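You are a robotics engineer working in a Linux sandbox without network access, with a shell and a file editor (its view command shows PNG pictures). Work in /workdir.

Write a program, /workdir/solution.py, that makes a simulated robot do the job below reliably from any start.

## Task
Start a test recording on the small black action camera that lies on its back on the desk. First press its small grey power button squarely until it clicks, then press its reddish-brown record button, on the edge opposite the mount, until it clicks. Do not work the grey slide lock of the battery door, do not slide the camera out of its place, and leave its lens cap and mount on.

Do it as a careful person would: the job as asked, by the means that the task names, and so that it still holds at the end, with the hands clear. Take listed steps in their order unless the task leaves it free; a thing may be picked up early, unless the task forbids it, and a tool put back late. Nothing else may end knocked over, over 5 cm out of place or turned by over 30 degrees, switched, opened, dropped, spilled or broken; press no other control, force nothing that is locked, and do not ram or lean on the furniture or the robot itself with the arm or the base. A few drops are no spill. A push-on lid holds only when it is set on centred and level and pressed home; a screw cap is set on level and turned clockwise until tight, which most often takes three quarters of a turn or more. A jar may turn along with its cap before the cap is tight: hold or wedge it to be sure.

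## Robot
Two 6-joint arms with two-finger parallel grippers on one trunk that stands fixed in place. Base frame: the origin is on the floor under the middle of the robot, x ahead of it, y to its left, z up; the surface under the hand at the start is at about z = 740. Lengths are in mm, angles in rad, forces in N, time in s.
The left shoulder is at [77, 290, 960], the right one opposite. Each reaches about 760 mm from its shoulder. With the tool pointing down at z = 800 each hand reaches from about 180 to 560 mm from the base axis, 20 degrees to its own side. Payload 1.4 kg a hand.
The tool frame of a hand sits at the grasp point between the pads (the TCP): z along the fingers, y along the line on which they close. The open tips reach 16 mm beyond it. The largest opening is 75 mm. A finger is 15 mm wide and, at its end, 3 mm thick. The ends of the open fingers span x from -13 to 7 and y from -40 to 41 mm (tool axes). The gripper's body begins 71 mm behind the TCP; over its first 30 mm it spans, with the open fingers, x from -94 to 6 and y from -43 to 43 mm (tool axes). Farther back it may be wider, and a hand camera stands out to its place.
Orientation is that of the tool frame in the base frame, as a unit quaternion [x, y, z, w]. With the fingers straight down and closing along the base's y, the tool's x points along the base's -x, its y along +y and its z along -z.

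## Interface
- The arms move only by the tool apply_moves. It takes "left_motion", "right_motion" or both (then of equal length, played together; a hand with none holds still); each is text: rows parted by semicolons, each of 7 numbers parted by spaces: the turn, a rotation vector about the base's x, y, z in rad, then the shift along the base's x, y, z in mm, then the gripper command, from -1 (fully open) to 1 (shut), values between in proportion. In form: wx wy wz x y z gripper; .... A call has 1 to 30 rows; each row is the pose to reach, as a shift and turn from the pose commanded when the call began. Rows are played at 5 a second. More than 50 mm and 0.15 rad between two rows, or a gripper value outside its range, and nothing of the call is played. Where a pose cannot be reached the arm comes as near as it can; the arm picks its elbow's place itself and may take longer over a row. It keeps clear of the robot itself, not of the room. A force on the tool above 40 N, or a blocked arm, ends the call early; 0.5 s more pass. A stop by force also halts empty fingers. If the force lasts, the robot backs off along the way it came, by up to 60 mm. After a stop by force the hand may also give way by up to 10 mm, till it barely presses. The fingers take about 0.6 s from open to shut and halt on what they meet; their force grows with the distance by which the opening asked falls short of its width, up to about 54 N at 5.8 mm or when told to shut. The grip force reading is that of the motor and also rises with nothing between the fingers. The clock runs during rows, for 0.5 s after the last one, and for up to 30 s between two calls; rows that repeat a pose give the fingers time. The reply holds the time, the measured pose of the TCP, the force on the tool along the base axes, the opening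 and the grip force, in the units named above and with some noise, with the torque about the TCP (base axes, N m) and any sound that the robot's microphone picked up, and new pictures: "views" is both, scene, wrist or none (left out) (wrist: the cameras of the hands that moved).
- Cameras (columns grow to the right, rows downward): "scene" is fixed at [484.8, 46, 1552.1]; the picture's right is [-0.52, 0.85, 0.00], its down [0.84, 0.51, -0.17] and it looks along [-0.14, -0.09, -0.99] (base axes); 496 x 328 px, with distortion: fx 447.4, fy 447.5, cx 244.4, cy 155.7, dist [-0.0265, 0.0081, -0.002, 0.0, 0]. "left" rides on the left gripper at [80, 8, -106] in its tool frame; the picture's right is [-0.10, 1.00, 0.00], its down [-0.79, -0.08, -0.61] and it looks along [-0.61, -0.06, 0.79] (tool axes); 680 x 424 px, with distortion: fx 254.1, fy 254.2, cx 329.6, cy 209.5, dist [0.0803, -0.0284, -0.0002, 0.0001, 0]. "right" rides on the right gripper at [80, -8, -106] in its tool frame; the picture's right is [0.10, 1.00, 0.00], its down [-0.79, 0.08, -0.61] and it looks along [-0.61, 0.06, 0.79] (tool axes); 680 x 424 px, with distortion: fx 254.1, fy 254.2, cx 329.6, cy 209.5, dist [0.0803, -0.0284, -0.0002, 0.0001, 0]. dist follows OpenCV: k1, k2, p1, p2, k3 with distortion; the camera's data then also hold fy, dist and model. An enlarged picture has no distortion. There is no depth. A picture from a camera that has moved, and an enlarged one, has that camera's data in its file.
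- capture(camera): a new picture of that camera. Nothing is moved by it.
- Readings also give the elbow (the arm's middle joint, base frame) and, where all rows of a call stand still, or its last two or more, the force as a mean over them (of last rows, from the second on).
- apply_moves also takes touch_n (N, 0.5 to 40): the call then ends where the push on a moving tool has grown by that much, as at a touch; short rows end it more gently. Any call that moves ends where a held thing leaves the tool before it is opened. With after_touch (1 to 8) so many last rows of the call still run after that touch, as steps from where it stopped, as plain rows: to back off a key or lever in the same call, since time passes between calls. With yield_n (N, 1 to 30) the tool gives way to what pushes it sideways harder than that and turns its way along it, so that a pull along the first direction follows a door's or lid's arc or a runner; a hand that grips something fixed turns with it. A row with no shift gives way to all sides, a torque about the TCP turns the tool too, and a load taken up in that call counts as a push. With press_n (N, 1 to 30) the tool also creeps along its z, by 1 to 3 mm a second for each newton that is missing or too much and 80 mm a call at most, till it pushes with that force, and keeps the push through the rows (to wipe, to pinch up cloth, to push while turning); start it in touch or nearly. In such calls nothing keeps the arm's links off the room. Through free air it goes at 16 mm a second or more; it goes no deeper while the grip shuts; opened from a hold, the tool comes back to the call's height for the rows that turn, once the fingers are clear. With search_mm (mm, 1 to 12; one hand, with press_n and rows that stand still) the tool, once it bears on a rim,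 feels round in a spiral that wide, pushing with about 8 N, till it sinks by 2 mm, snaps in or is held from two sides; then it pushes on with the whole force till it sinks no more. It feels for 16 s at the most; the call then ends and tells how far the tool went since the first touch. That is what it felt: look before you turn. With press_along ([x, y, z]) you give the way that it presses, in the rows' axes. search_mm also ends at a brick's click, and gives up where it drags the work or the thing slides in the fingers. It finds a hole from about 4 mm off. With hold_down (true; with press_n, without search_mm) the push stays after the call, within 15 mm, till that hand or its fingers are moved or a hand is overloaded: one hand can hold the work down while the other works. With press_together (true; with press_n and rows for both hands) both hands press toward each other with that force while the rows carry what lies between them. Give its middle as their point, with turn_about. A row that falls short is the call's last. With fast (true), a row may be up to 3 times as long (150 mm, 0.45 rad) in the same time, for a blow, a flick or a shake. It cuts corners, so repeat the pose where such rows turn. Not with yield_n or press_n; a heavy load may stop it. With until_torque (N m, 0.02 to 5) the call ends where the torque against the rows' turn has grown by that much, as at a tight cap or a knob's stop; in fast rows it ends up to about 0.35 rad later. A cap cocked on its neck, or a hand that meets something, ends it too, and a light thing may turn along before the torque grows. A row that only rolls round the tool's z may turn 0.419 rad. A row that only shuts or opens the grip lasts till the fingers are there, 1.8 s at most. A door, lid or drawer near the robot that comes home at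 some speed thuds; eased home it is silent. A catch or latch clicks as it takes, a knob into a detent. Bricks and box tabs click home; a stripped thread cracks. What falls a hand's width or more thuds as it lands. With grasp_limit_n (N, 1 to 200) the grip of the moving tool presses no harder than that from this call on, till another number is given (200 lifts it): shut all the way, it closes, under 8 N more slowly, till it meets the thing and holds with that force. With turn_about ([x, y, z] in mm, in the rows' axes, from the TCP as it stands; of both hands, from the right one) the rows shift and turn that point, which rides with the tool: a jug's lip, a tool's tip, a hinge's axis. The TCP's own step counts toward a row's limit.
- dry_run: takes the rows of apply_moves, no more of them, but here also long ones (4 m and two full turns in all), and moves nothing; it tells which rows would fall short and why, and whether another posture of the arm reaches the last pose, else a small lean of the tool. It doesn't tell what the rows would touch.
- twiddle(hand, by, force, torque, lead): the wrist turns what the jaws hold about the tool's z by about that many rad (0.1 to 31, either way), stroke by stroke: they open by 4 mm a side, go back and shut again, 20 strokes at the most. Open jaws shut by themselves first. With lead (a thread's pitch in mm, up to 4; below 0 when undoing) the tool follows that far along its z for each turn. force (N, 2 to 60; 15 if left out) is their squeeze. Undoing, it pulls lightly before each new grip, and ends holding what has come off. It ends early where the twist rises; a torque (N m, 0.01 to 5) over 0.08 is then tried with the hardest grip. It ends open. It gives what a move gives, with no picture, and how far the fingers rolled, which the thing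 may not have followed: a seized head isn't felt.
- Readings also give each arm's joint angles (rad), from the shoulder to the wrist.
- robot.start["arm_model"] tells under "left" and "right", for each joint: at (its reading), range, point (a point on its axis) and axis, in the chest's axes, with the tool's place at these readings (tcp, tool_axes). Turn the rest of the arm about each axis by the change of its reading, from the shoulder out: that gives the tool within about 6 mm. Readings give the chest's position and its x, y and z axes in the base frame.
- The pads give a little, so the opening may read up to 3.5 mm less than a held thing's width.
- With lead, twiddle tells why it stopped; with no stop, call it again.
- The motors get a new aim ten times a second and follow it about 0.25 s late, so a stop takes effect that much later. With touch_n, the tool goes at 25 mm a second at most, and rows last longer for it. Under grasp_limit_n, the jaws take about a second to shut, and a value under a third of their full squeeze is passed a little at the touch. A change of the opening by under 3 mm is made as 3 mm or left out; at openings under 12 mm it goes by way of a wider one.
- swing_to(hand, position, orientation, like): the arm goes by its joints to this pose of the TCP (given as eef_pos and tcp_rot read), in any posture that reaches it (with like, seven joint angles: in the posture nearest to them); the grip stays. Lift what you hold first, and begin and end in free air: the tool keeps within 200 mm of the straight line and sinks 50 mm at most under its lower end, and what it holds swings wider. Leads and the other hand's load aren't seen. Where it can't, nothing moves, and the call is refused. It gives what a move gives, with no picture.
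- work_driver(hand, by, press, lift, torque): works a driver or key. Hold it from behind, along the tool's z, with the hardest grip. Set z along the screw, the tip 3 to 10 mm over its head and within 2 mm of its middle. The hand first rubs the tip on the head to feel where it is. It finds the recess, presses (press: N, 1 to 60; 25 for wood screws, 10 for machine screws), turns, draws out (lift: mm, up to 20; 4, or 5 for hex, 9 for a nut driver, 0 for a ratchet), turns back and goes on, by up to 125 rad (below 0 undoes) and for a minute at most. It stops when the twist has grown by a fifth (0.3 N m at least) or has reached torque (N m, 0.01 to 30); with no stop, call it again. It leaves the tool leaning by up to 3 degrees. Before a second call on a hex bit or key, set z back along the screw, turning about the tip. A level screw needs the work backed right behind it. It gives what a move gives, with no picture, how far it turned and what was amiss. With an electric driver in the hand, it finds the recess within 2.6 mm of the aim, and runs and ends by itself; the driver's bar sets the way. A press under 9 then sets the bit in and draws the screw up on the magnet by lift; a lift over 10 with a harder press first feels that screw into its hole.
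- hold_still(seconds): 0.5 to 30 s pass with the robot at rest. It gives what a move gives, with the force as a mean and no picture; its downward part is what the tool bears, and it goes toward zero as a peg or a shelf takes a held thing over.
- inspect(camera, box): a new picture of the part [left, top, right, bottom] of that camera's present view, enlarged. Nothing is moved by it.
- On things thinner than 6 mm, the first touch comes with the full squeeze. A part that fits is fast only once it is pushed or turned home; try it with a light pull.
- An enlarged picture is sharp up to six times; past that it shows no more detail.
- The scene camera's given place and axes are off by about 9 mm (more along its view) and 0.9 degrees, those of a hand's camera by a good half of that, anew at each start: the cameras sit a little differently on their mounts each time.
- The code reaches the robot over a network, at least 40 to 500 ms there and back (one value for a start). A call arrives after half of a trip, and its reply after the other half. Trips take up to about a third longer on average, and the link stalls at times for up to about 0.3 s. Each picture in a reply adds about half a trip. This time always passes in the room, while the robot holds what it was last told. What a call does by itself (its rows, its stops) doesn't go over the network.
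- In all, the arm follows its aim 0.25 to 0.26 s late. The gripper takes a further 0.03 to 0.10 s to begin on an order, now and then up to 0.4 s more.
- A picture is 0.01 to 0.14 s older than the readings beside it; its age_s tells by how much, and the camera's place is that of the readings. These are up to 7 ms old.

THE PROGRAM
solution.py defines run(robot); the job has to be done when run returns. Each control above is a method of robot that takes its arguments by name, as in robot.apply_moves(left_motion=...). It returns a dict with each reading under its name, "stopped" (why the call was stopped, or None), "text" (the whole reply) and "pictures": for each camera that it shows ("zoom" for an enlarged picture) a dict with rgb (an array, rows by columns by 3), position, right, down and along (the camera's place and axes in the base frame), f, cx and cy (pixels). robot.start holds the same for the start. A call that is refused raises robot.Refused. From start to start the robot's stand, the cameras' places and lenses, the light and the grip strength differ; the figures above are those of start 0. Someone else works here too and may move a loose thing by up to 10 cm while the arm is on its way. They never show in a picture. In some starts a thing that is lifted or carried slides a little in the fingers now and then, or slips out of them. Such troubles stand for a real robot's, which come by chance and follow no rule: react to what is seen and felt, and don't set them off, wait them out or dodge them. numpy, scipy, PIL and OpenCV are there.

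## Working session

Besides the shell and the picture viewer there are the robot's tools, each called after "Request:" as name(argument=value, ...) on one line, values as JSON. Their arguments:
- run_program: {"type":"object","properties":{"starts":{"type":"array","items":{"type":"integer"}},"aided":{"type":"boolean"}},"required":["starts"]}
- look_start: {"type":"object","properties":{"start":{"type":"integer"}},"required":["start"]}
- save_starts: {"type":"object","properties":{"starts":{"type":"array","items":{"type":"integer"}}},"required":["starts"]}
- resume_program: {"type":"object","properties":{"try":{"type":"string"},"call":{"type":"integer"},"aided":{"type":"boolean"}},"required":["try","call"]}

Start 0 reads:
time: 0.0
left_eef_pos: [309.0, 130.1, 969.0]
left_tcp_rot: [0.001, 1.0, -0.001, 0.005]
left_contact_force: [0.0, -0.6, 0.8]
left_torque: [0.01, -0.02, -0.03]
left_width: 74.9
left_finger_force: 0.0
left_joint angles: [0.529, 0.246, 0.0, 1.59, 1.295, 1.576, 0.525]
left_elbow: [133.0, 258.0, 1215.9]
right_eef_pos: [310.8, -123.2, 1002.4]
right_tcp_rot: [-0.002, 1.0, -0.002, 0.003]
right_contact_force: [0.0, 0.3, 0.3]
right_torque: [-0.02, 0.03, -0.04]
right_width: 74.9
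right_finger_force: 0.1
right_joint angles: [0.545, 0.279, 0.0, 1.417, 1.443, 1.576, 0.541]
right_elbow: [139.0, -252.3, 1214.2]
chest position: [-0.0, -0.1, 959.9]
chest axes: [[1.0, -0.0002, 0.0], [0.0002, 1.0, 0.0], [0.0, 0.0, 1.0]]
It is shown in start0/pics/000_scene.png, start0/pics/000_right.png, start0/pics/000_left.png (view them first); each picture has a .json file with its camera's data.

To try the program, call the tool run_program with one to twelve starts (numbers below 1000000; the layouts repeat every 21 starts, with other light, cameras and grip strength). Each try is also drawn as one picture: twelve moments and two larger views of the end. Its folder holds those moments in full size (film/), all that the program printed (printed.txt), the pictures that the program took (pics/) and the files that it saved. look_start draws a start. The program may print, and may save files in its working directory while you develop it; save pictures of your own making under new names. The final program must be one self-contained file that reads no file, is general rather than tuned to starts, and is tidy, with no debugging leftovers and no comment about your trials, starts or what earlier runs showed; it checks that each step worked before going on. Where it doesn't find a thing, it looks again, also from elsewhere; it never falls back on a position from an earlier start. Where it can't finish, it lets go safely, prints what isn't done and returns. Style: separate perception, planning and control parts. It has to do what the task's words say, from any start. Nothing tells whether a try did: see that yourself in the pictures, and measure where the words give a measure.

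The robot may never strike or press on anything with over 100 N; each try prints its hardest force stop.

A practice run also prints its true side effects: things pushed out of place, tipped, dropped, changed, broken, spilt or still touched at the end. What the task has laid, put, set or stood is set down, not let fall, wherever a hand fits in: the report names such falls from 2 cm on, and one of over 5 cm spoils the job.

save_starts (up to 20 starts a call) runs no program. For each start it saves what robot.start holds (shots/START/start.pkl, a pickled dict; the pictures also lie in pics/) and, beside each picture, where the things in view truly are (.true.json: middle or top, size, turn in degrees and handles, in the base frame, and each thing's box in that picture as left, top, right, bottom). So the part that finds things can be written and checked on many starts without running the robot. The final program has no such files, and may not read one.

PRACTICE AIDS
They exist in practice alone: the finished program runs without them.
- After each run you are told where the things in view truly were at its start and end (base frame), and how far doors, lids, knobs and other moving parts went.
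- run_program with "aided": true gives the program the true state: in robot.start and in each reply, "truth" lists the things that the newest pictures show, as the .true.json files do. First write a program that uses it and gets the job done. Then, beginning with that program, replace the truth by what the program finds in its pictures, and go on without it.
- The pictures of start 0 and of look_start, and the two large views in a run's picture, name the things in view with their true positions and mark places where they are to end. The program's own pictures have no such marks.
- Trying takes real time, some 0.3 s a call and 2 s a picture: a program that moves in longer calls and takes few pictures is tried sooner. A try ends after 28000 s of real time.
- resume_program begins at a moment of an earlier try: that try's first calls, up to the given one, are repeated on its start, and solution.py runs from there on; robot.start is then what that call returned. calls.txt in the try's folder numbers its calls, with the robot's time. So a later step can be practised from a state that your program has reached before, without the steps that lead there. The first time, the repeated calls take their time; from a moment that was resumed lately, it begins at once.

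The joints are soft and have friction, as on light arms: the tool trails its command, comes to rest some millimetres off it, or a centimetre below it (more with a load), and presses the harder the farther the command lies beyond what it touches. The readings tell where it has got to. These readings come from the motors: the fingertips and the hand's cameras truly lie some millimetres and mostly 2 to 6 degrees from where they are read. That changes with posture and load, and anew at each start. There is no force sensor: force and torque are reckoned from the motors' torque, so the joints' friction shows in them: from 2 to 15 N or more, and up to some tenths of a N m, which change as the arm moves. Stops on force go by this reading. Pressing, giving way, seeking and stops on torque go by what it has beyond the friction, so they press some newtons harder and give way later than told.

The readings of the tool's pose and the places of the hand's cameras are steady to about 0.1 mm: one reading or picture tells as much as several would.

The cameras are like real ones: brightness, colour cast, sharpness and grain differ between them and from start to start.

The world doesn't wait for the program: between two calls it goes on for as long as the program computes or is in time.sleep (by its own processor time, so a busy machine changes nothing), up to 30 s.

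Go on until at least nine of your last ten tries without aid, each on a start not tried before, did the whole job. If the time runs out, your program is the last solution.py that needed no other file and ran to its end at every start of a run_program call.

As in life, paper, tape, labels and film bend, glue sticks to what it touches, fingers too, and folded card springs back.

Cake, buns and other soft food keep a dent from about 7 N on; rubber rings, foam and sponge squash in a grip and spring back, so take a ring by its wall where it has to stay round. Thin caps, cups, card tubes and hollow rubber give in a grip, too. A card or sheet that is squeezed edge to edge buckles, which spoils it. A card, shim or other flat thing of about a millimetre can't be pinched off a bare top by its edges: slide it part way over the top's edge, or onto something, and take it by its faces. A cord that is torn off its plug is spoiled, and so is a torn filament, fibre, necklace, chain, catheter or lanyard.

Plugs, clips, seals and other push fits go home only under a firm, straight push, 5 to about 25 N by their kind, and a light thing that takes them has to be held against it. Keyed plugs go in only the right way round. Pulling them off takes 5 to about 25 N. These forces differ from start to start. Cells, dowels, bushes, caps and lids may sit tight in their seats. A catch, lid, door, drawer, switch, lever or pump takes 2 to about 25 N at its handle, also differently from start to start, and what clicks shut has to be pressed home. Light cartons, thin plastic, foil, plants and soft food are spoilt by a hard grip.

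```bash
cd /workdir; ls -laR . | head -50; cat start0/pics/*.json; nproc; python3 -c "import cv2, scipy, numpy; print(cv2.__version__, scipy.__version__, numpy.__version__)"
```

```text
.:
total 16
drwxr-xr-x  4 agent agent 4096 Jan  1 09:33 .
drwxr-xr-x 22 root  root  4096 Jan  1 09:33 ..
drwxr-xr-x  2 agent agent 4096 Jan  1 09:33 pics
drwxr-xr-x  3 agent agent 4096 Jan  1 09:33 start0

./pics:
total 8
drwxr-xr-x 2 agent agent 4096 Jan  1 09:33 .
drwxr-xr-x 4 agent agent 4096 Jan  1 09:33 ..

./start0:
total 12
drwxr-xr-x 3 agent agent 4096 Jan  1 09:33 .
drwxr-xr-x 4 agent agent 4096 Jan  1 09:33 ..
drwxr-xr-x 2 agent agent 4096 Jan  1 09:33 pics

./start0/pics:
total 1020
drwxr-xr-x 2 agent agent   4096 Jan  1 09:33 .
drwxr-xr-x 3 agent agent   4096 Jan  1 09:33 ..
-rw-r--r-- 1 agent agent    276 Jan  1  1970 000_left.json
-rw-r--r-- 1 agent agent 398731 Jan  1  1970 000_left.png
-rw-r--r-- 1 agent agent    274 Jan  1  1970 000_right.json
-rw-r--r-- 1 agent agent 376036 Jan  1  1970 000_right.png
-rw-r--r-- 1 agent agent    269 Jan  1  1970 000_scene.json
-rw-r--r-- 1 agent agent 242813 Jan  1  1970 000_scene.png
{"position": [228.7, 138.3, 1074.3], "right": [0.1011, 0.9949, 0.0003], "down": [0.7796, -0.0793, 0.6213], "along": [0.6181, -0.0626, -0.7836], "f": 254.1, "cx": 329.6, "cy": 209.5, "fy": 254.2, "dist": [0.0803, -0.0284, -0.0002, 0.0001, 0], "model": "radial", "age_s": 0.037}{"position": [231.4, -131.2, 1109.1], "right": [-0.0997, 0.995, -0.0034], "down": [0.7829, 0.0805, 0.617], "along": [0.6142, 0.0589, -0.787], "f": 254.1, "cx": 329.6, "cy": 209.5, "fy": 254.2, "dist": [0.0803, -0.0284, -0.0002, 0.0001, 0], "model": "radial", "age_s": 0.027}{"position": [484.8, 46.0, 1552.1], "right": [-0.5202, 0.8541, 0.0], "down": [0.8418, 0.5127, -0.169], "along": [-0.1443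, -0.0879, -0.9856], "f": 447.4, "cx": 244.4, "cy": 155.7, "fy": 447.5, "dist": [-0.0265, 0.0081, -0.002, 0.0, 0], "model": "radial", "age_s": 0.083}2
4.12.0 1.16.1 2.3.5
```

View /workdir/start0/pics/000_scene.png

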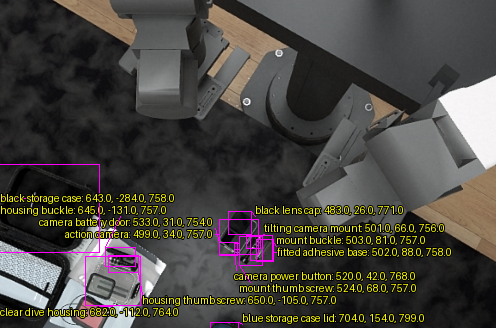

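View /workdir/start0/pics/000_right.png

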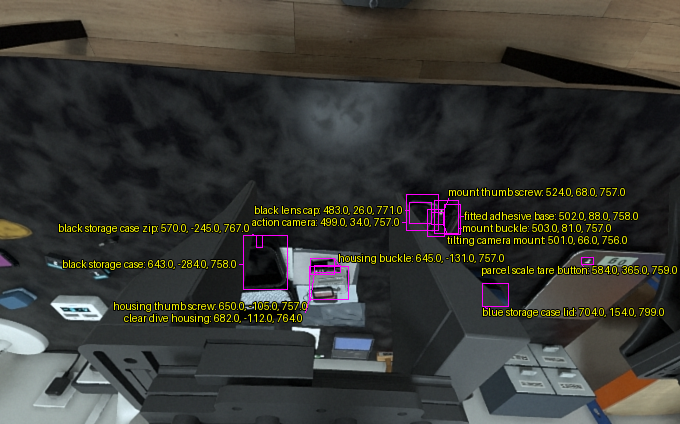

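View /workdir/start0/pics/000_left.png

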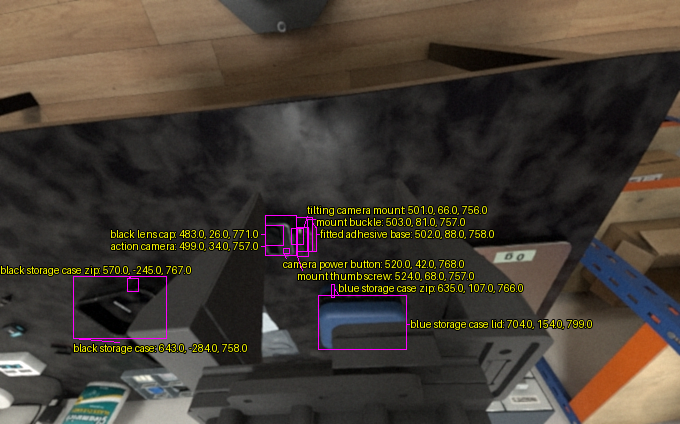

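Request:
save_starts(starts=[0,1,2,3,4,5,6,7,8,9,10,11,12,13,14,15,16,17,18,19])

```text
shots/0: start.pkl, pics/000_scene.true.json, pics/000_right.true.json, pics/000_left.true.json
shots/1: start.pkl, pics/000_scene.true.json, pics/000_right.true.json, pics/000_left.true.json
shots/2: start.pkl, pics/000_scene.true.json, pics/000_right.true.json, pics/000_left.true.json
shots/3: start.pkl, pics/000_scene.true.json, pics/000_right.true.json, pics/000_left.true.json
shots/4: start.pkl, pics/000_scene.true.json, pics/000_right.true.json, pics/000_left.true.json
shots/5: start.pkl, pics/000_scene.true.json, pics/000_right.true.json, pics/000_left.true.json
shots/6: start.pkl, pics/000_scene.true.json, pics/000_right.true.json, pics/000_left.true.json
shots/7: start.pkl, pics/000_scene.true.json, pics/000_right.true.json, pics/000_left.true.json
shots/8: start.pkl, pics/000_scene.true.json, pics/000_right.true.json, pics/000_left.true.json
shots/9: start.pkl, pics/000_scene.true.json, pics/000_right.true.json, pics/000_left.true.json
shots/10: start.pkl, pics/000_scene.true.json, pics/000_right.true.json, pics/000_left.true.json
shots/11: start.pkl, pics/000_scene.true.json, pics/000_right.true.json, pics/000_left.true.json
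shots/12: start.pkl, pics/000_scene.true.json, pics/000_right.true.json, pics/000_left.true.json
shots/13: start.pkl, pics/000_scene.true.json, pics/000_right.true.json, pics/000_left.true.json
shots/14: start.pkl, pics/000_scene.true.json, pics/000_right.true.json, pics/000_left.true.json
shots/15: start.pkl, pics/000_scene.true.json, pics/000_right.true.json, pics/000_left.true.json
shots/16: start.pkl, pics/000_scene.true.json, pics/000_right.true.json, pics/000_left.true.json
shots/17: start.pkl, pics/000_scene.true.json, pics/000_right.true.json, pics/000_left.true.json
shots/18: start.pkl, pics/000_scene.true.json, pics/000_right.true.json, pics/000_left.true.json
shots/19: start.pkl, pics/000_scene.true.json, pics/000_right.true.json, pics/000_left.true.json
```

Request:
look_start(start=1)

```text
time: 0.0
left_eef_pos: [386.2, 170.2, 936.8]
left_tcp_rot: [0.002, 1.0, 0.002, 0.004]
left_contact_force: [-0.1, 0.4, 0.4]
left_torque: [0.01, -0.02, -0.01]
left_width: 75.0
left_finger_force: 0.1
left_joint angles: [0.34, 0.468, 0.0, 1.414, 1.253, 1.578, 0.337]
left_elbow: [191.2, 252.8, 1195.9]
right_eef_pos: [320.3, -88.3, 936.1]
right_tcp_rot: [-0.003, 1.0, -0.005, -0.003]
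right_contact_force: [0.0, -0.9, 0.1]
right_torque: [-0.04, -0.04, 0.01]
right_width: 75.0
right_finger_force: 0.0
right_joint angles: [0.613, 0.398, 0.0, 1.52, 1.234, 1.576, 0.606]
right_elbow: [160.0, -230.0, 1203.1]
chest position: [-0.1, 0.0, 960.0]
chest axes: [[1.0, -0.0002, 0.0], [0.0002, 1.0, 0.0], [0.0, 0.0, 1.0]]
pictures: runs/002_start1/pics/000_scene.png, runs/002_start1/pics/000_right.png, runs/002_start1/pics/000_left.png
```

```bash
cd /workdir; ls shots/0/pics; cat shots/0/pics/000_scene.true.json; echo; python3 -c "
import pickle
d=pickle.load(open('shots/0/start.pkl','rb'))
for k,v in d.items():
    if k=='pictures':
        for c,p in v.items(): print(c,{a:(b.shape if a=='rgb' else b) for a,b in p.items()})
    else: print(k,repr(v))
"
```

```text
000_left.json
000_left.png
000_left.true.json
000_right.json
000_right.png
000_right.true.json
000_scene.json
000_scene.png
000_scene.true.json
{"time_s": 0.0, "things": [{"name": "camera power button", "centre": [520.0, 42.0, 768.0], "handles": [[520.0, 42.0, 769.0]], "moves": "slides", "axis": [0.0, 0.07, -1.0], "now": -0.0, "shut_open": [0.0, 1.0], "box": [234, 243, 239, 249]}, {"name": "black lens cap", "centre": [483.0, 26.0, 771.0], "size": [36.0, 33.0, 7.0], "yaw": -3.0, "tilt": 4, "foot_top_z": [766.0, 776.0], "box": [228, 211, 251, 234]}, {"name": "fitted adhesive base", "centre": [502.0, 88.0, 758.0], "size": [44.0, 11.0, 36.0], "yaw": -6.0, "tilt": 4, "foot_top_z": [739.0, 776.0], "box": [256, 239, 273, 261]}, {"name": "mount buckle", "centre": [503.0, 81.0, 757.0], "handles": [[501.0, 83.0, 767.0]], "moves": "turns", "axis": [1.0, -0.05, 0.0], "pivot": [501.0, 69.0, 757.0], "now": 0.0, "shut_open": [0.0, 50.0], "box": [250, 235, 272, 260]}, {"name": "tilting camera mount", "centre": [501.0, 66.0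, 756.0], "size": [22.0, 20.0, 16.0], "yaw": -3.0, "tilt": 4, "foot_top_z": [748.0, 765.0], "box": [246, 235, 260, 248]}, {"name": "action camera", "centre": [499.0, 34.0, 757.0], "size": [66.0, 48.0, 31.0], "yaw": -3.0, "tilt": 4, "foot_top_z": [740.0, 774.0], "box": [219, 219, 258, 254]}, {"name": "mount thumb screw", "centre": [524.0, 68.0, 757.0], "handles": [[536.0, 67.0, 757.0]], "moves": "turns", "axis": [1.0, -0.05, 0.0], "pivot": [501.0, 69.0, 757.0], "now": 0.0, "shut_open": [0.0, 180.0], "box": [239, 236, 262, 265]}, {"name": "camera battery door", "centre": [533.0, 31.0, 754.0], "handles": [[534.0, 31.0, 762.0]], "moves": "turns", "axis": [0.05, 1.0, 0.07], "pivot": [533.0, 32.0, 745.0], "now": 0.2, "shut_open": [0.0, 90.0], "box": [219, 242, 237, 255]}, {"name": "black storage case zip", "centre": [570.0, -245.0, 767.0], "handles": [[569.0, -245.0, 760.0]], "moves": "slides", "axis": [0.18, -0.98, 0.0], "now": 0.0, "shut_open": [104.0, 0.0]}, {"name": "blue storage case zip", "centre": [635.0, 107.0, 766.0], "handles": [[634.0, 107.0, 760.0]], "moves": "slides", "axis": [-0.07, -1.0, 0.0], "now": 104.0, "shut_open": [104.0, 0.0]}, {"name": "housing buckle", "centre": [645.0, -131.0, 757.0], "handles": [[642.0, -130.0, 767.0]], "moves": "turns", "axis": [0.21, -0.98, 0.0], "pivot": [655.0, -127.0, 757.0], "now": 0.0, "shut_open": [0.0, -50.0], "box": [105, 247, 135, 266]}, {"name": "parcel scale tare button", "centre": [584.0, 365.0, 759.0], "handles": [[584.0, 365.0, 761.0]], "moves": "slides", "axis": [0.0, 0.0, -1.0], "now": -0.0, "shut_open": [0.0, 2.0]}, {"name": "housing thumb screw", "centre": [650.0, -105.0, 757.0], "handles": [[647.0, -93.0, 757.0]], "moves": "turns", "axis": [-0.21, 0.98, 0.0], "pivot": [655.0, -127.0, 757.0], "now": 0.0, "shut_open":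 [0.0, 180.0], "box": [108, 255, 138, 272]}, {"name": "blue storage case lid", "centre": [704.0, 154.0, 799.0], "handles": [[644.0, 158.0, 782.0]], "moves": "turns", "axis": [0.07, 1.0, 0.0], "pivot": [765.0, 150.0, 776.0], "now": -0.0, "shut_open": [0.0, 180.0], "box": [210, 322, 238, 330]}, {"name": "black storage case", "centre": [643.0, -284.0, 758.0], "size": [160.0, 123.0, 36.0], "yaw": -80.0, "tilt": 0, "foot_top_z": [740.0, 776.0], "box": [-5, 164, 99, 252]}, {"name": "clear dive housing", "centre": [682.0, -112.0, 764.0], "size": [78.0, 74.0, 35.0], "yaw": -78.0, "tilt": 0, "foot_top_z": [746.0, 781.0], "box": [85, 256, 140, 305]}]}
stopped None
text 'time: 0.0\nleft_eef_pos: [309.0, 130.1, 969.0]\nleft_tcp_rot: [0.001, 1.0, -0.001, 0.005]\nleft_contact_force: [0.0, -0.6, 0.8]\nleft_torque: [0.01, -0.02, -0.03]\nleft_width: 74.9\nleft_finger_force: 0.0\nleft_joint angles: [0.529, 0.246, 0.0, 1.59, 1.295, 1.576, 0.525]\nleft_elbow: [133.0, 258.0, 1215.9]\nright_eef_pos: [310.8, -123.2, 1002.4]\nright_tcp_rot: [-0.002, 1.0, -0.002, 0.003]\nright_contact_force: [0.0, 0.3, 0.3]\nright_torque: [-0.02, 0.03, -0.04]\nright_width: 74.9\nright_finger_force: 0.1\nright_joint angles: [0.545, 0.279, 0.0, 1.417, 1.443, 1.576, 0.541]\nright_elbow: [139.0, -252.3, 1214.2]\nchest position: [-0.0, -0.1, 959.9]\nchest axes: [[1.0, -0.0002, 0.0], [0.0002, 1.0, 0.0], [0.0, 0.0, 1.0]]'
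time 0.0
left_eef_pos [309.0, 130.1, 969.0]
left_tcp_rot [0.001, 1.0, -0.001, 0.005]
left_contact_force [0.0, -0.6, 0.8]
left_torque [0.01, -0.02, -0.03]
left_width 74.9
left_finger_force 0.0
left_joint angles [0.529, 0.246, 0.0, 1.59, 1.295, 1.576, 0.525]
left_elbow [133.0, 258.0, 1215.9]
right_eef_pos [310.8, -123.2, 1002.4]
right_tcp_rot [-0.002, 1.0, -0.002, 0.003]
right_contact_force [0.0, 0.3, 0.3]
right_torque [-0.02, 0.03, -0.04]
right_width 74.9
right_finger_force 0.1
right_joint angles [0.545, 0.279, 0.0, 1.417, 1.443, 1.576, 0.541]
right_elbow [139.0, -252.3, 1214.2]
chest position [-0.0, -0.1, 959.9]
chest axes [[1.0, -0.0002, 0.0], [0.0002, 1.0, 0.0], [0.0, 0.0, 1.0]]
scene {'position': array([ 484.8,   46. , 1552.1]), 'right': array([-0.5202,  0.8541,  0.    ]), 'down': array([ 0.8418,  0.5127, -0.169 ]), 'along': array([-0.1443, -0.0879, -0.9856]), 'f': 447.4, 'cx': 244.4, 'cy': 155.7, 'fy': 447.5, 'dist': array([-0.0265,  0.0081, -0.002 ,  0.    ,  0.    ]), 'model': 'radial', 'age_s': 0.083, 'rgb': (328, 496, 3)}
right {'position': array([ 231.4, -131.2, 1109.1]), 'right': array([-0.0997,  0.995 , -0.0034]), 'down': array([0.7829, 0.0805, 0.617 ]), 'along': array([ 0.6142,  0.0589, -0.787 ]), 'f': 254.1, 'cx': 329.6, 'cy': 209.5, 'fy': 254.2, 'dist': array([ 0.0803, -0.0284, -0.0002,  0.0001,  0.    ]), 'model': 'radial', 'age_s': 0.027, 'rgb': (424, 680, 3)}
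left {'position': array([ 228.7,  138.3, 1074.3]), 'right': array([1.011e-01, 9.949e-01, 3.000e-04]), 'down': array([ 0.7796, -0.0793,  0.6213]), 'along': array([ 0.6181, -0.0626, -0.7836]), 'f': 254.1, 'cx': 329.6, 'cy': 209.5, 'fy': 254.2, 'dist': array([ 0.0803, -0.0284, -0.0002,  0.0001,  0.    ]), 'model': 'radial', 'age_s': 0.037, 'rgb': (424, 680, 3)}
arm_model {'left': {'at': [0.52814, 0.24539, 0.0, 1.59069, 1.29521, 1.57551, 0.52569], 'range': [[-2.58309, 3.01942], [-1.53589, 2.05949], [0.0, 0.0], [0.03491, 3.05433], [-1.53589, 1.53589], [0.03491, 3.10669], [-2.05949, 2.05949]], 'point': [[60.0, 300.0, -40.9], [77.3, 289.9, 0.0], [77.3, 289.9, 0.0], [132.7, 257.6, 256.1], [350.5, 130.5, 249.8], [385.3, 110.2, 176.2], [351.5, 130.1, 140.5]], 'axis': [[0.0, 0.0, -1.0], [0.5039, 0.8638, 0.0], [0.0, 0.0, 0.0], [0.5039, 0.8638, 0.0], [0.5039, 0.8638, 0.0], [0.8637, -0.5039, 0.0103], [-0.0112, 0.0012, 0.9999]], 'slides': [False, False, False, False, False, False, False], 'tcp': [309.0, 130.1, 9.0], 'tool_axes': [[-0.9999, 0.0024, -0.0112], [0.0024, 1.0, -0.0011], [0.0112, -0.0012, -0.9999]]}, 'right': {'at': [0.54367, 0.27855, 0.0, 1.41686, 1.44269, 1.57638, 0.54053], 'range': [[-2.58309, 3.01942], [-1.53589, 2.05949], [0.0, 0.0], [0.03491, 3.05433], [-1.53589, 1.53589], [0.03491, 3.10669], [-2.05949, 2.05949]], 'point': [[60.0, -300.0, -40.9], [77.1, -289.6, 0.0], [77.1, -289.6, 0.0], [139.2, -252.1, 253.8], [353.7, -122.5, 282.9], [387.7, -101.9, 209.0], [354.1, -122.5, 173.6]], 'axis': [[0.0, 0.0, 1.0], [-0.5173, 0.8558, 0.0], [0.0, 0.0, 0.0], [-0.5173, 0.8558, 0.0], [-0.5173, 0.8558, 0.0], [-0.8558, -0.5173, -0.0035], [0.0059, -0.003, -1.0]], 'slides': [False, False, False, False, False, False, False], 'tcp': [310.9, -123.0, 42.3], 'tool_axes': [[-1.0, -0.0032, -0.0059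], [-0.0032, 1.0, -0.003], [0.0059, -0.003, -1.0]]}}
```

Request:
save_starts(starts=[20,21,22,23,24,25,26,27,28,29,30,31,32,33,34,35,36,37,38,39])

```text
shots/20: start.pkl, pics/000_scene.true.json, pics/000_right.true.json, pics/000_left.true.json
shots/21: start.pkl, pics/000_scene.true.json, pics/000_right.true.json, pics/000_left.true.json
shots/22: start.pkl, pics/000_scene.true.json, pics/000_right.true.json, pics/000_left.true.json
shots/23: start.pkl, pics/000_scene.true.json, pics/000_right.true.json, pics/000_left.true.json
shots/24: start.pkl, pics/000_scene.true.json, pics/000_right.true.json, pics/000_left.true.json
shots/25: start.pkl, pics/000_scene.true.json, pics/000_right.true.json, pics/000_left.true.json
shots/26: start.pkl, pics/000_scene.true.json, pics/000_right.true.json, pics/000_left.true.json
shots/27: start.pkl, pics/000_scene.true.json, pics/000_right.true.json, pics/000_left.true.json
shots/28: start.pkl, pics/000_scene.true.json, pics/000_right.true.json, pics/000_left.true.json
shots/29: start.pkl, pics/000_scene.true.json, pics/000_right.true.json, pics/000_left.true.json
shots/30: start.pkl, pics/000_scene.true.json, pics/000_right.true.json, pics/000_left.true.json
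shots/31: start.pkl, pics/000_scene.true.json, pics/000_right.true.json, pics/000_left.true.json
shots/32: start.pkl, pics/000_scene.true.json, pics/000_right.true.json, pics/000_left.true.json
shots/33: start.pkl, pics/000_scene.true.json, pics/000_right.true.json, pics/000_left.true.json
shots/34: start.pkl, pics/000_scene.true.json, pics/000_right.true.json, pics/000_left.true.json
shots/35: start.pkl, pics/000_scene.true.json, pics/000_right.true.json, pics/000_left.true.json
shots/36: start.pkl, pics/000_scene.true.json, pics/000_right.true.json, pics/000_left.true.json
shots/37: start.pkl, pics/000_scene.true.json, pics/000_right.true.json, pics/000_left.true.json
shots/38: start.pkl, pics/000_scene.true.json, pics/000_right.true.json, pics/000_left.true.json
shots/39: start.pkl, pics/000_scene.true.json, pics/000_right.true.json, pics/000_left.true.json
```

```bash
cd /workdir; cat > tab.py <<'E'
import json,glob,pickle,numpy as np
for s in range(40):
    th={}
    for c in ['scene','left','right']:
        for t in json.load(open(f'shots/{s}/pics/000_{c}.true.json'))['things']:
            th.setdefault(t['name'],t)
    a=th.get('action camera');p=th.get('camera power button');r=[k for k in th if 'record' in k or 'shutter' in k]
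    d=pickle.load(open(f'shots/{s}/start.pkl','rb'))
    print(s,a and (a['centre'],a['size'],a['yaw'],a['tilt'],a['foot_top_z']),p and p['centre'],[(k,th[k]['centre']) for k in r],np.round(d['pictures']['scene']['position']),d['left_eef_pos'],d['right_eef_pos'])
names=set()
for s in range(40):
    for c in ['scene','left','right']:
        for t in json.load(open(f'shots/{s}/pics/000_{c}.true.json'))['things']: names.add(t['name'])
print(names)
E
python3 tab.py
python3 -c "
import cv2,numpy as np
for k in range(3):
    ims=[cv2.imread(f'shots/{s}/pics/000_scene.png') for s in range(k*9,k*9+9)]
    ims=[cv2.resize(i,(620,410),interpolation=cv2.INTER_CUBIC) for i in ims]
    cv2.imwrite(f'pics/m{k}.png',np.vstack([np.hstack(ims[i*3:i*3+3]) for i in range(3)]))
"
```

```text
0 ([499.0, 34.0, 757.0], [66.0, 48.0, 31.0], -3.0, 4, [740.0, 774.0]) [520.0, 42.0, 768.0] [] [ 485.   46. 1552.] [309.0, 130.1, 969.0] [310.8, -123.2, 1002.4]
1 ([549.0, 84.0, 757.0], [66.0, 48.0, 31.0], -3.0, 4, [740.0, 774.0]) [570.0, 92.0, 768.0] [('camera record button', [565.0, 59.0, 752.0])] [ 123.   -8. 1858.] [386.2, 170.2, 936.8] [320.3, -88.3, 936.1]
2 ([549.0, 34.0, 757.0], [66.0, 48.0, 31.0], -3.0, 4, [740.0, 774.0]) None [] [ 213.  -86. 1527.] [297.7, 151.2, 973.9] [351.0, -174.5, 936.3]
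3 ([499.0, 34.0, 757.0], [66.0, 48.0, 31.0], -3.0, 4, [740.0, 774.0]) [520.0, 42.0, 768.0] [('camera record button', [515.0, 9.0, 752.0])] [ 548.  124. 1530.] [365.3, 152.0, 937.1] [353.9, -172.8, 936.4]
4 ([549.0, 84.0, 757.0], [66.0, 48.0, 31.0], -3.0, 4, [740.0, 774.0]) [570.0, 92.0, 768.0] [] [ 332.    3. 1582.] [353.3, 180.3, 936.9] [253.8, -99.5, 1015.2]
5 ([549.0, 34.0, 757.0], [66.0, 48.0, 31.0], -3.0, 4, [740.0, 774.0]) None [] [ 204.  -23. 1534.] [301.6, 145.3, 976.8] [344.8, -190.0, 936.1]
6 ([499.0, 34.0, 757.0], [66.0, 48.0, 31.0], -3.0, 4, [740.0, 774.0]) [520.0, 42.0, 768.0] [] [ 347.  -42. 1558.] [304.5, 138.0, 996.1] [366.5, -143.0, 936.2]
7 ([549.0, 84.0, 757.0], [66.0, 48.0, 31.0], -3.0, 4, [740.0, 774.0]) None [] [ 220.  -26. 1896.] [289.6, 166.1, 1001.2] [321.1, -86.5, 936.5]
8 ([549.0, 34.0, 757.0], [66.0, 48.0, 31.0], -3.0, 4, [740.0, 774.0]) [570.0, 42.0, 768.0] [] [ 202.  102. 1515.] [298.5, 150.2, 966.9] [365.3, -147.3, 936.4]
9 ([499.0, 34.0, 757.0], [66.0, 48.0, 31.0], -3.0, 4, [740.0, 774.0]) None [] [ 184.   97. 1518.] [358.6, 167.2, 937.2] [302.3, -139.0, 963.6]
10 ([549.0, 84.0, 757.0], [66.0, 48.0, 31.0], -3.0, 4, [740.0, 774.0]) [570.0, 92.0, 768.0] [] [ 270.   13. 1536.] [332.6, 212.7, 974.6] [316.3, -104.2, 936.4]
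11 ([549.0, 34.0, 757.0], [66.0, 48.0, 31.0], -3.0, 4, [740.0, 774.0]) None [] [ 198.  -87. 1880.] [302.0, 143.6, 965.2] [313.3, -116.7, 967.9]
12 ([549.0, 84.0, 757.0], [66.0, 48.0, 31.0], -3.0, 4, [740.0, 774.0]) None [] [ 179.   37. 1520.] [297.5, 150.6, 1009.6] [320.6, -90.7, 961.8]
13 ([549.0, 34.0, 757.0], [66.0, 48.0, 31.0], -3.0, 4, [740.0, 774.0]) [570.0, 42.0, 768.0] [] [ 403.  206. 1569.] [348.5, 189.0, 936.0] [254.3, -95.9, 1013.6]
14 ([549.0, 84.0, 757.0], [66.0, 48.0, 31.0], -3.0, 4, [740.0, 774.0]) [570.0, 92.0, 768.0] [] [ 207.    2. 1898.] [307.8, 131.6, 968.7] [311.8, -116.4, 984.4]
15 ([549.0, 34.0, 757.0], [66.0, 48.0, 31.0], -3.0, 4, [740.0, 774.0]) None [] [ 252.  -26. 1541.] [308.5, 128.1, 983.4] [354.9, -172.9, 936.4]
16 ([549.0, 84.0, 757.0], [66.0, 48.0, 31.0], -3.0, 4, [740.0, 774.0]) [570.0, 92.0, 768.0] [] [ 282.   63. 1546.] [350.6, 178.7, 936.2] [370.6, -135.2, 936.2]
17 ([549.0, 34.0, 757.0], [66.0, 48.0, 31.0], -3.0, 4, [740.0, 774.0]) [570.0, 42.0, 768.0] [] [ 230.   -6. 1531.] [304.6, 139.6, 972.7] [364.4, -150.1, 936.4]
18 ([549.0, 84.0, 757.0], [66.0, 48.0, 31.0], -3.0, 4, [740.0, 774.0]) None [] [ 124.  173. 1851.] [329.6, 215.4, 977.1] [316.7, -104.2, 937.0]
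19 ([549.0, 34.0, 757.0], [66.0, 48.0, 31.0], -3.0, 4, [740.0, 774.0]) [570.0, 42.0, 768.0] [] [ 486.   14. 1564.] [302.4, 140.2, 1014.6] [307.0, -128.6, 967.5]
20 ([549.0, 34.0, 757.0], [66.0, 48.0, 31.0], -3.0, 4, [740.0, 774.0]) [570.0, 42.0, 768.0] [] [ 580.  -74. 1552.] [310.1, 124.6, 989.7] [295.7, -153.9, 1001.7]
21 ([499.0, 34.0, 757.0], [66.0, 48.0, 31.0], -3.0, 4, [740.0, 774.0]) [520.0, 42.0, 768.0] [] [ 615.  166. 1503.] [348.7, 188.3, 961.1] [309.0, -128.3, 996.0]
22 ([549.0, 84.0, 757.0], [66.0, 48.0, 31.0], -3.0, 4, [740.0, 774.0]) None [] [ 180.   59. 1524.] [287.6, 168.3, 1013.0] [313.2, -106.3, 936.0]
23 ([549.0, 34.0, 757.0], [66.0, 48.0, 31.0], -3.0, 4, [740.0, 774.0]) None [] [ 2.510e+02 -1.000e+00  1.557e+03] [294.7, 157.4, 977.8] [294.3, -151.1, 1020.6]
24 ([499.0, 33.0, 757.0], [66.0, 48.0, 31.0], -3.0, 4, [740.0, 774.0]) [520.0, 42.0, 768.0] [] [ 196.   19. 1533.] [309.9, 121.0, 996.3] [254.5, -95.4, 1014.5]
25 ([549.0, 84.0, 757.0], [66.0, 48.0, 31.0], -3.0, 4, [740.0, 774.0]) None [] [ 297.  -10. 1565.] [307.9, 132.4, 998.3] [365.0, -147.6, 936.3]
26 ([549.0, 34.0, 757.0], [66.0, 48.0, 31.0], -3.0, 4, [740.0, 774.0]) [570.0, 42.0, 768.0] [('camera record button', [565.0, 9.0, 752.0])] [ 487.   30. 1556.] [376.8, 198.6, 936.5] [315.3, -105.0, 936.4]
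27 ([499.0, 33.0, 757.0], [66.0, 48.0, 31.0], -3.0, 4, [740.0, 774.0]) [520.0, 42.0, 768.0] [('camera record button', [515.0, 9.0, 752.0])] [ 176.   50. 1526.] [371.2, 131.2, 936.7] [344.9, -192.6, 972.4]
28 ([549.0, 84.0, 757.0], [66.0, 48.0, 31.0], -3.0, 4, [740.0, 774.0]) [570.0, 92.0, 768.0] [] [ 208.   68. 1516.] [359.9, 164.2, 936.6] [324.5, -74.9, 936.7]
29 ([549.0, 34.0, 757.0], [66.0, 48.0, 31.0], -3.0, 4, [740.0, 774.0]) [570.0, 42.0, 768.0] [('camera record button', [565.0, 9.0, 752.0])] [ 392.  -14. 1552.] [353.6, 174.9, 936.4] [317.2, -100.0, 936.7]
30 ([499.0, 33.0, 757.0], [66.0, 48.0, 31.0], -3.0, 4, [740.0, 774.0]) [520.0, 42.0, 768.0] [('camera record button', [515.0, 9.0, 752.0])] [ 298.  -52. 1551.] [356.3, 172.3, 936.8] [355.4, -169.4, 936.5]
31 ([549.0, 84.0, 757.0], [66.0, 48.0, 31.0], -3.0, 4, [740.0, 774.0]) [570.0, 92.0, 768.0] [] [ 237.  125. 1521.] [397.5, 236.9, 936.1] [369.7, -136.4, 936.3]
32 ([549.0, 34.0, 757.0], [66.0, 48.0, 31.0], -3.0, 4, [740.0, 774.0]) [570.0, 42.0, 768.0] [('camera record button', [565.0, 9.0, 752.0])] [ 279.  157. 1524.] [383.7, 172.8, 936.3] [314.7, -111.2, 936.2]
33 ([549.0, 84.0, 757.0], [66.0, 48.0, 31.0], -3.0, 4, [740.0, 774.0]) [570.0, 92.0, 768.0] [] [ 238.   50. 1569.] [279.5, 181.0, 1023.0] [370.9, -136.2, 936.6]
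34 ([549.0, 34.0, 757.0], [66.0, 48.0, 31.0], -3.0, 4, [740.0, 774.0]) [570.0, 42.0, 768.0] [] [ 376.   60. 1576.] [296.2, 157.1, 992.1] [354.3, -173.6, 936.3]
35 ([549.0, 83.0, 757.0], [66.0, 48.0, 31.0], -3.0, 4, [740.0, 774.0]) [570.0, 92.0, 768.0] [] [ 297.   48. 1564.] [304.6, 139.1, 993.8] [366.1, -146.2, 936.5]
36 ([549.0, 34.0, 757.0], [66.0, 48.0, 31.0], -3.0, 4, [740.0, 774.0]) [570.0, 42.0, 768.0] [] [ 322.   44. 1556.] [312.2, 119.9, 983.8] [384.6, -191.3, 936.1]
37 ([549.0, 83.0, 757.0], [66.0, 48.0, 31.0], -3.0, 4, [740.0, 774.0]) [570.0, 92.0, 768.0] [] [ 278.  119. 1560.] [382.7, 198.5, 936.2] [260.2, -79.1, 993.5]
38 ([549.0, 34.0, 757.0], [66.0, 48.0, 31.0], -3.0, 4, [740.0, 774.0]) [570.0, 42.0, 768.0] [] [ 330.  -64. 1550.] [369.4, 142.8, 937.4] [359.8, -161.1, 936.5]
39 ([549.0, 84.0, 757.0], [66.0, 48.0, 31.0], -3.0, 4, [740.0, 774.0]) [570.0, 92.0, 768.0] [] [ 222.  -49. 1531.] [363.5, 154.3, 937.1] [310.4, -122.7, 960.7]
{'contents leaflet', 'blue storage case', 'grey lens cloth', 'black storage case zip', 'mount buckle', 'black storage case', 'parcel scale tare button', 'action camera', 'housing thumb screw', 'housing latch', 'clear cloth sleeve', 'housing buckle', 'parcel scale', 'mount thumb screw', 'steel pin', 'clear dive housing', 'camera power button', 'tilting camera mount', 'fitted adhesive base', 'blue storage case lid', 'blue storage case zip', 'camera record button', 'black lens cap', 'camera battery door'}
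```

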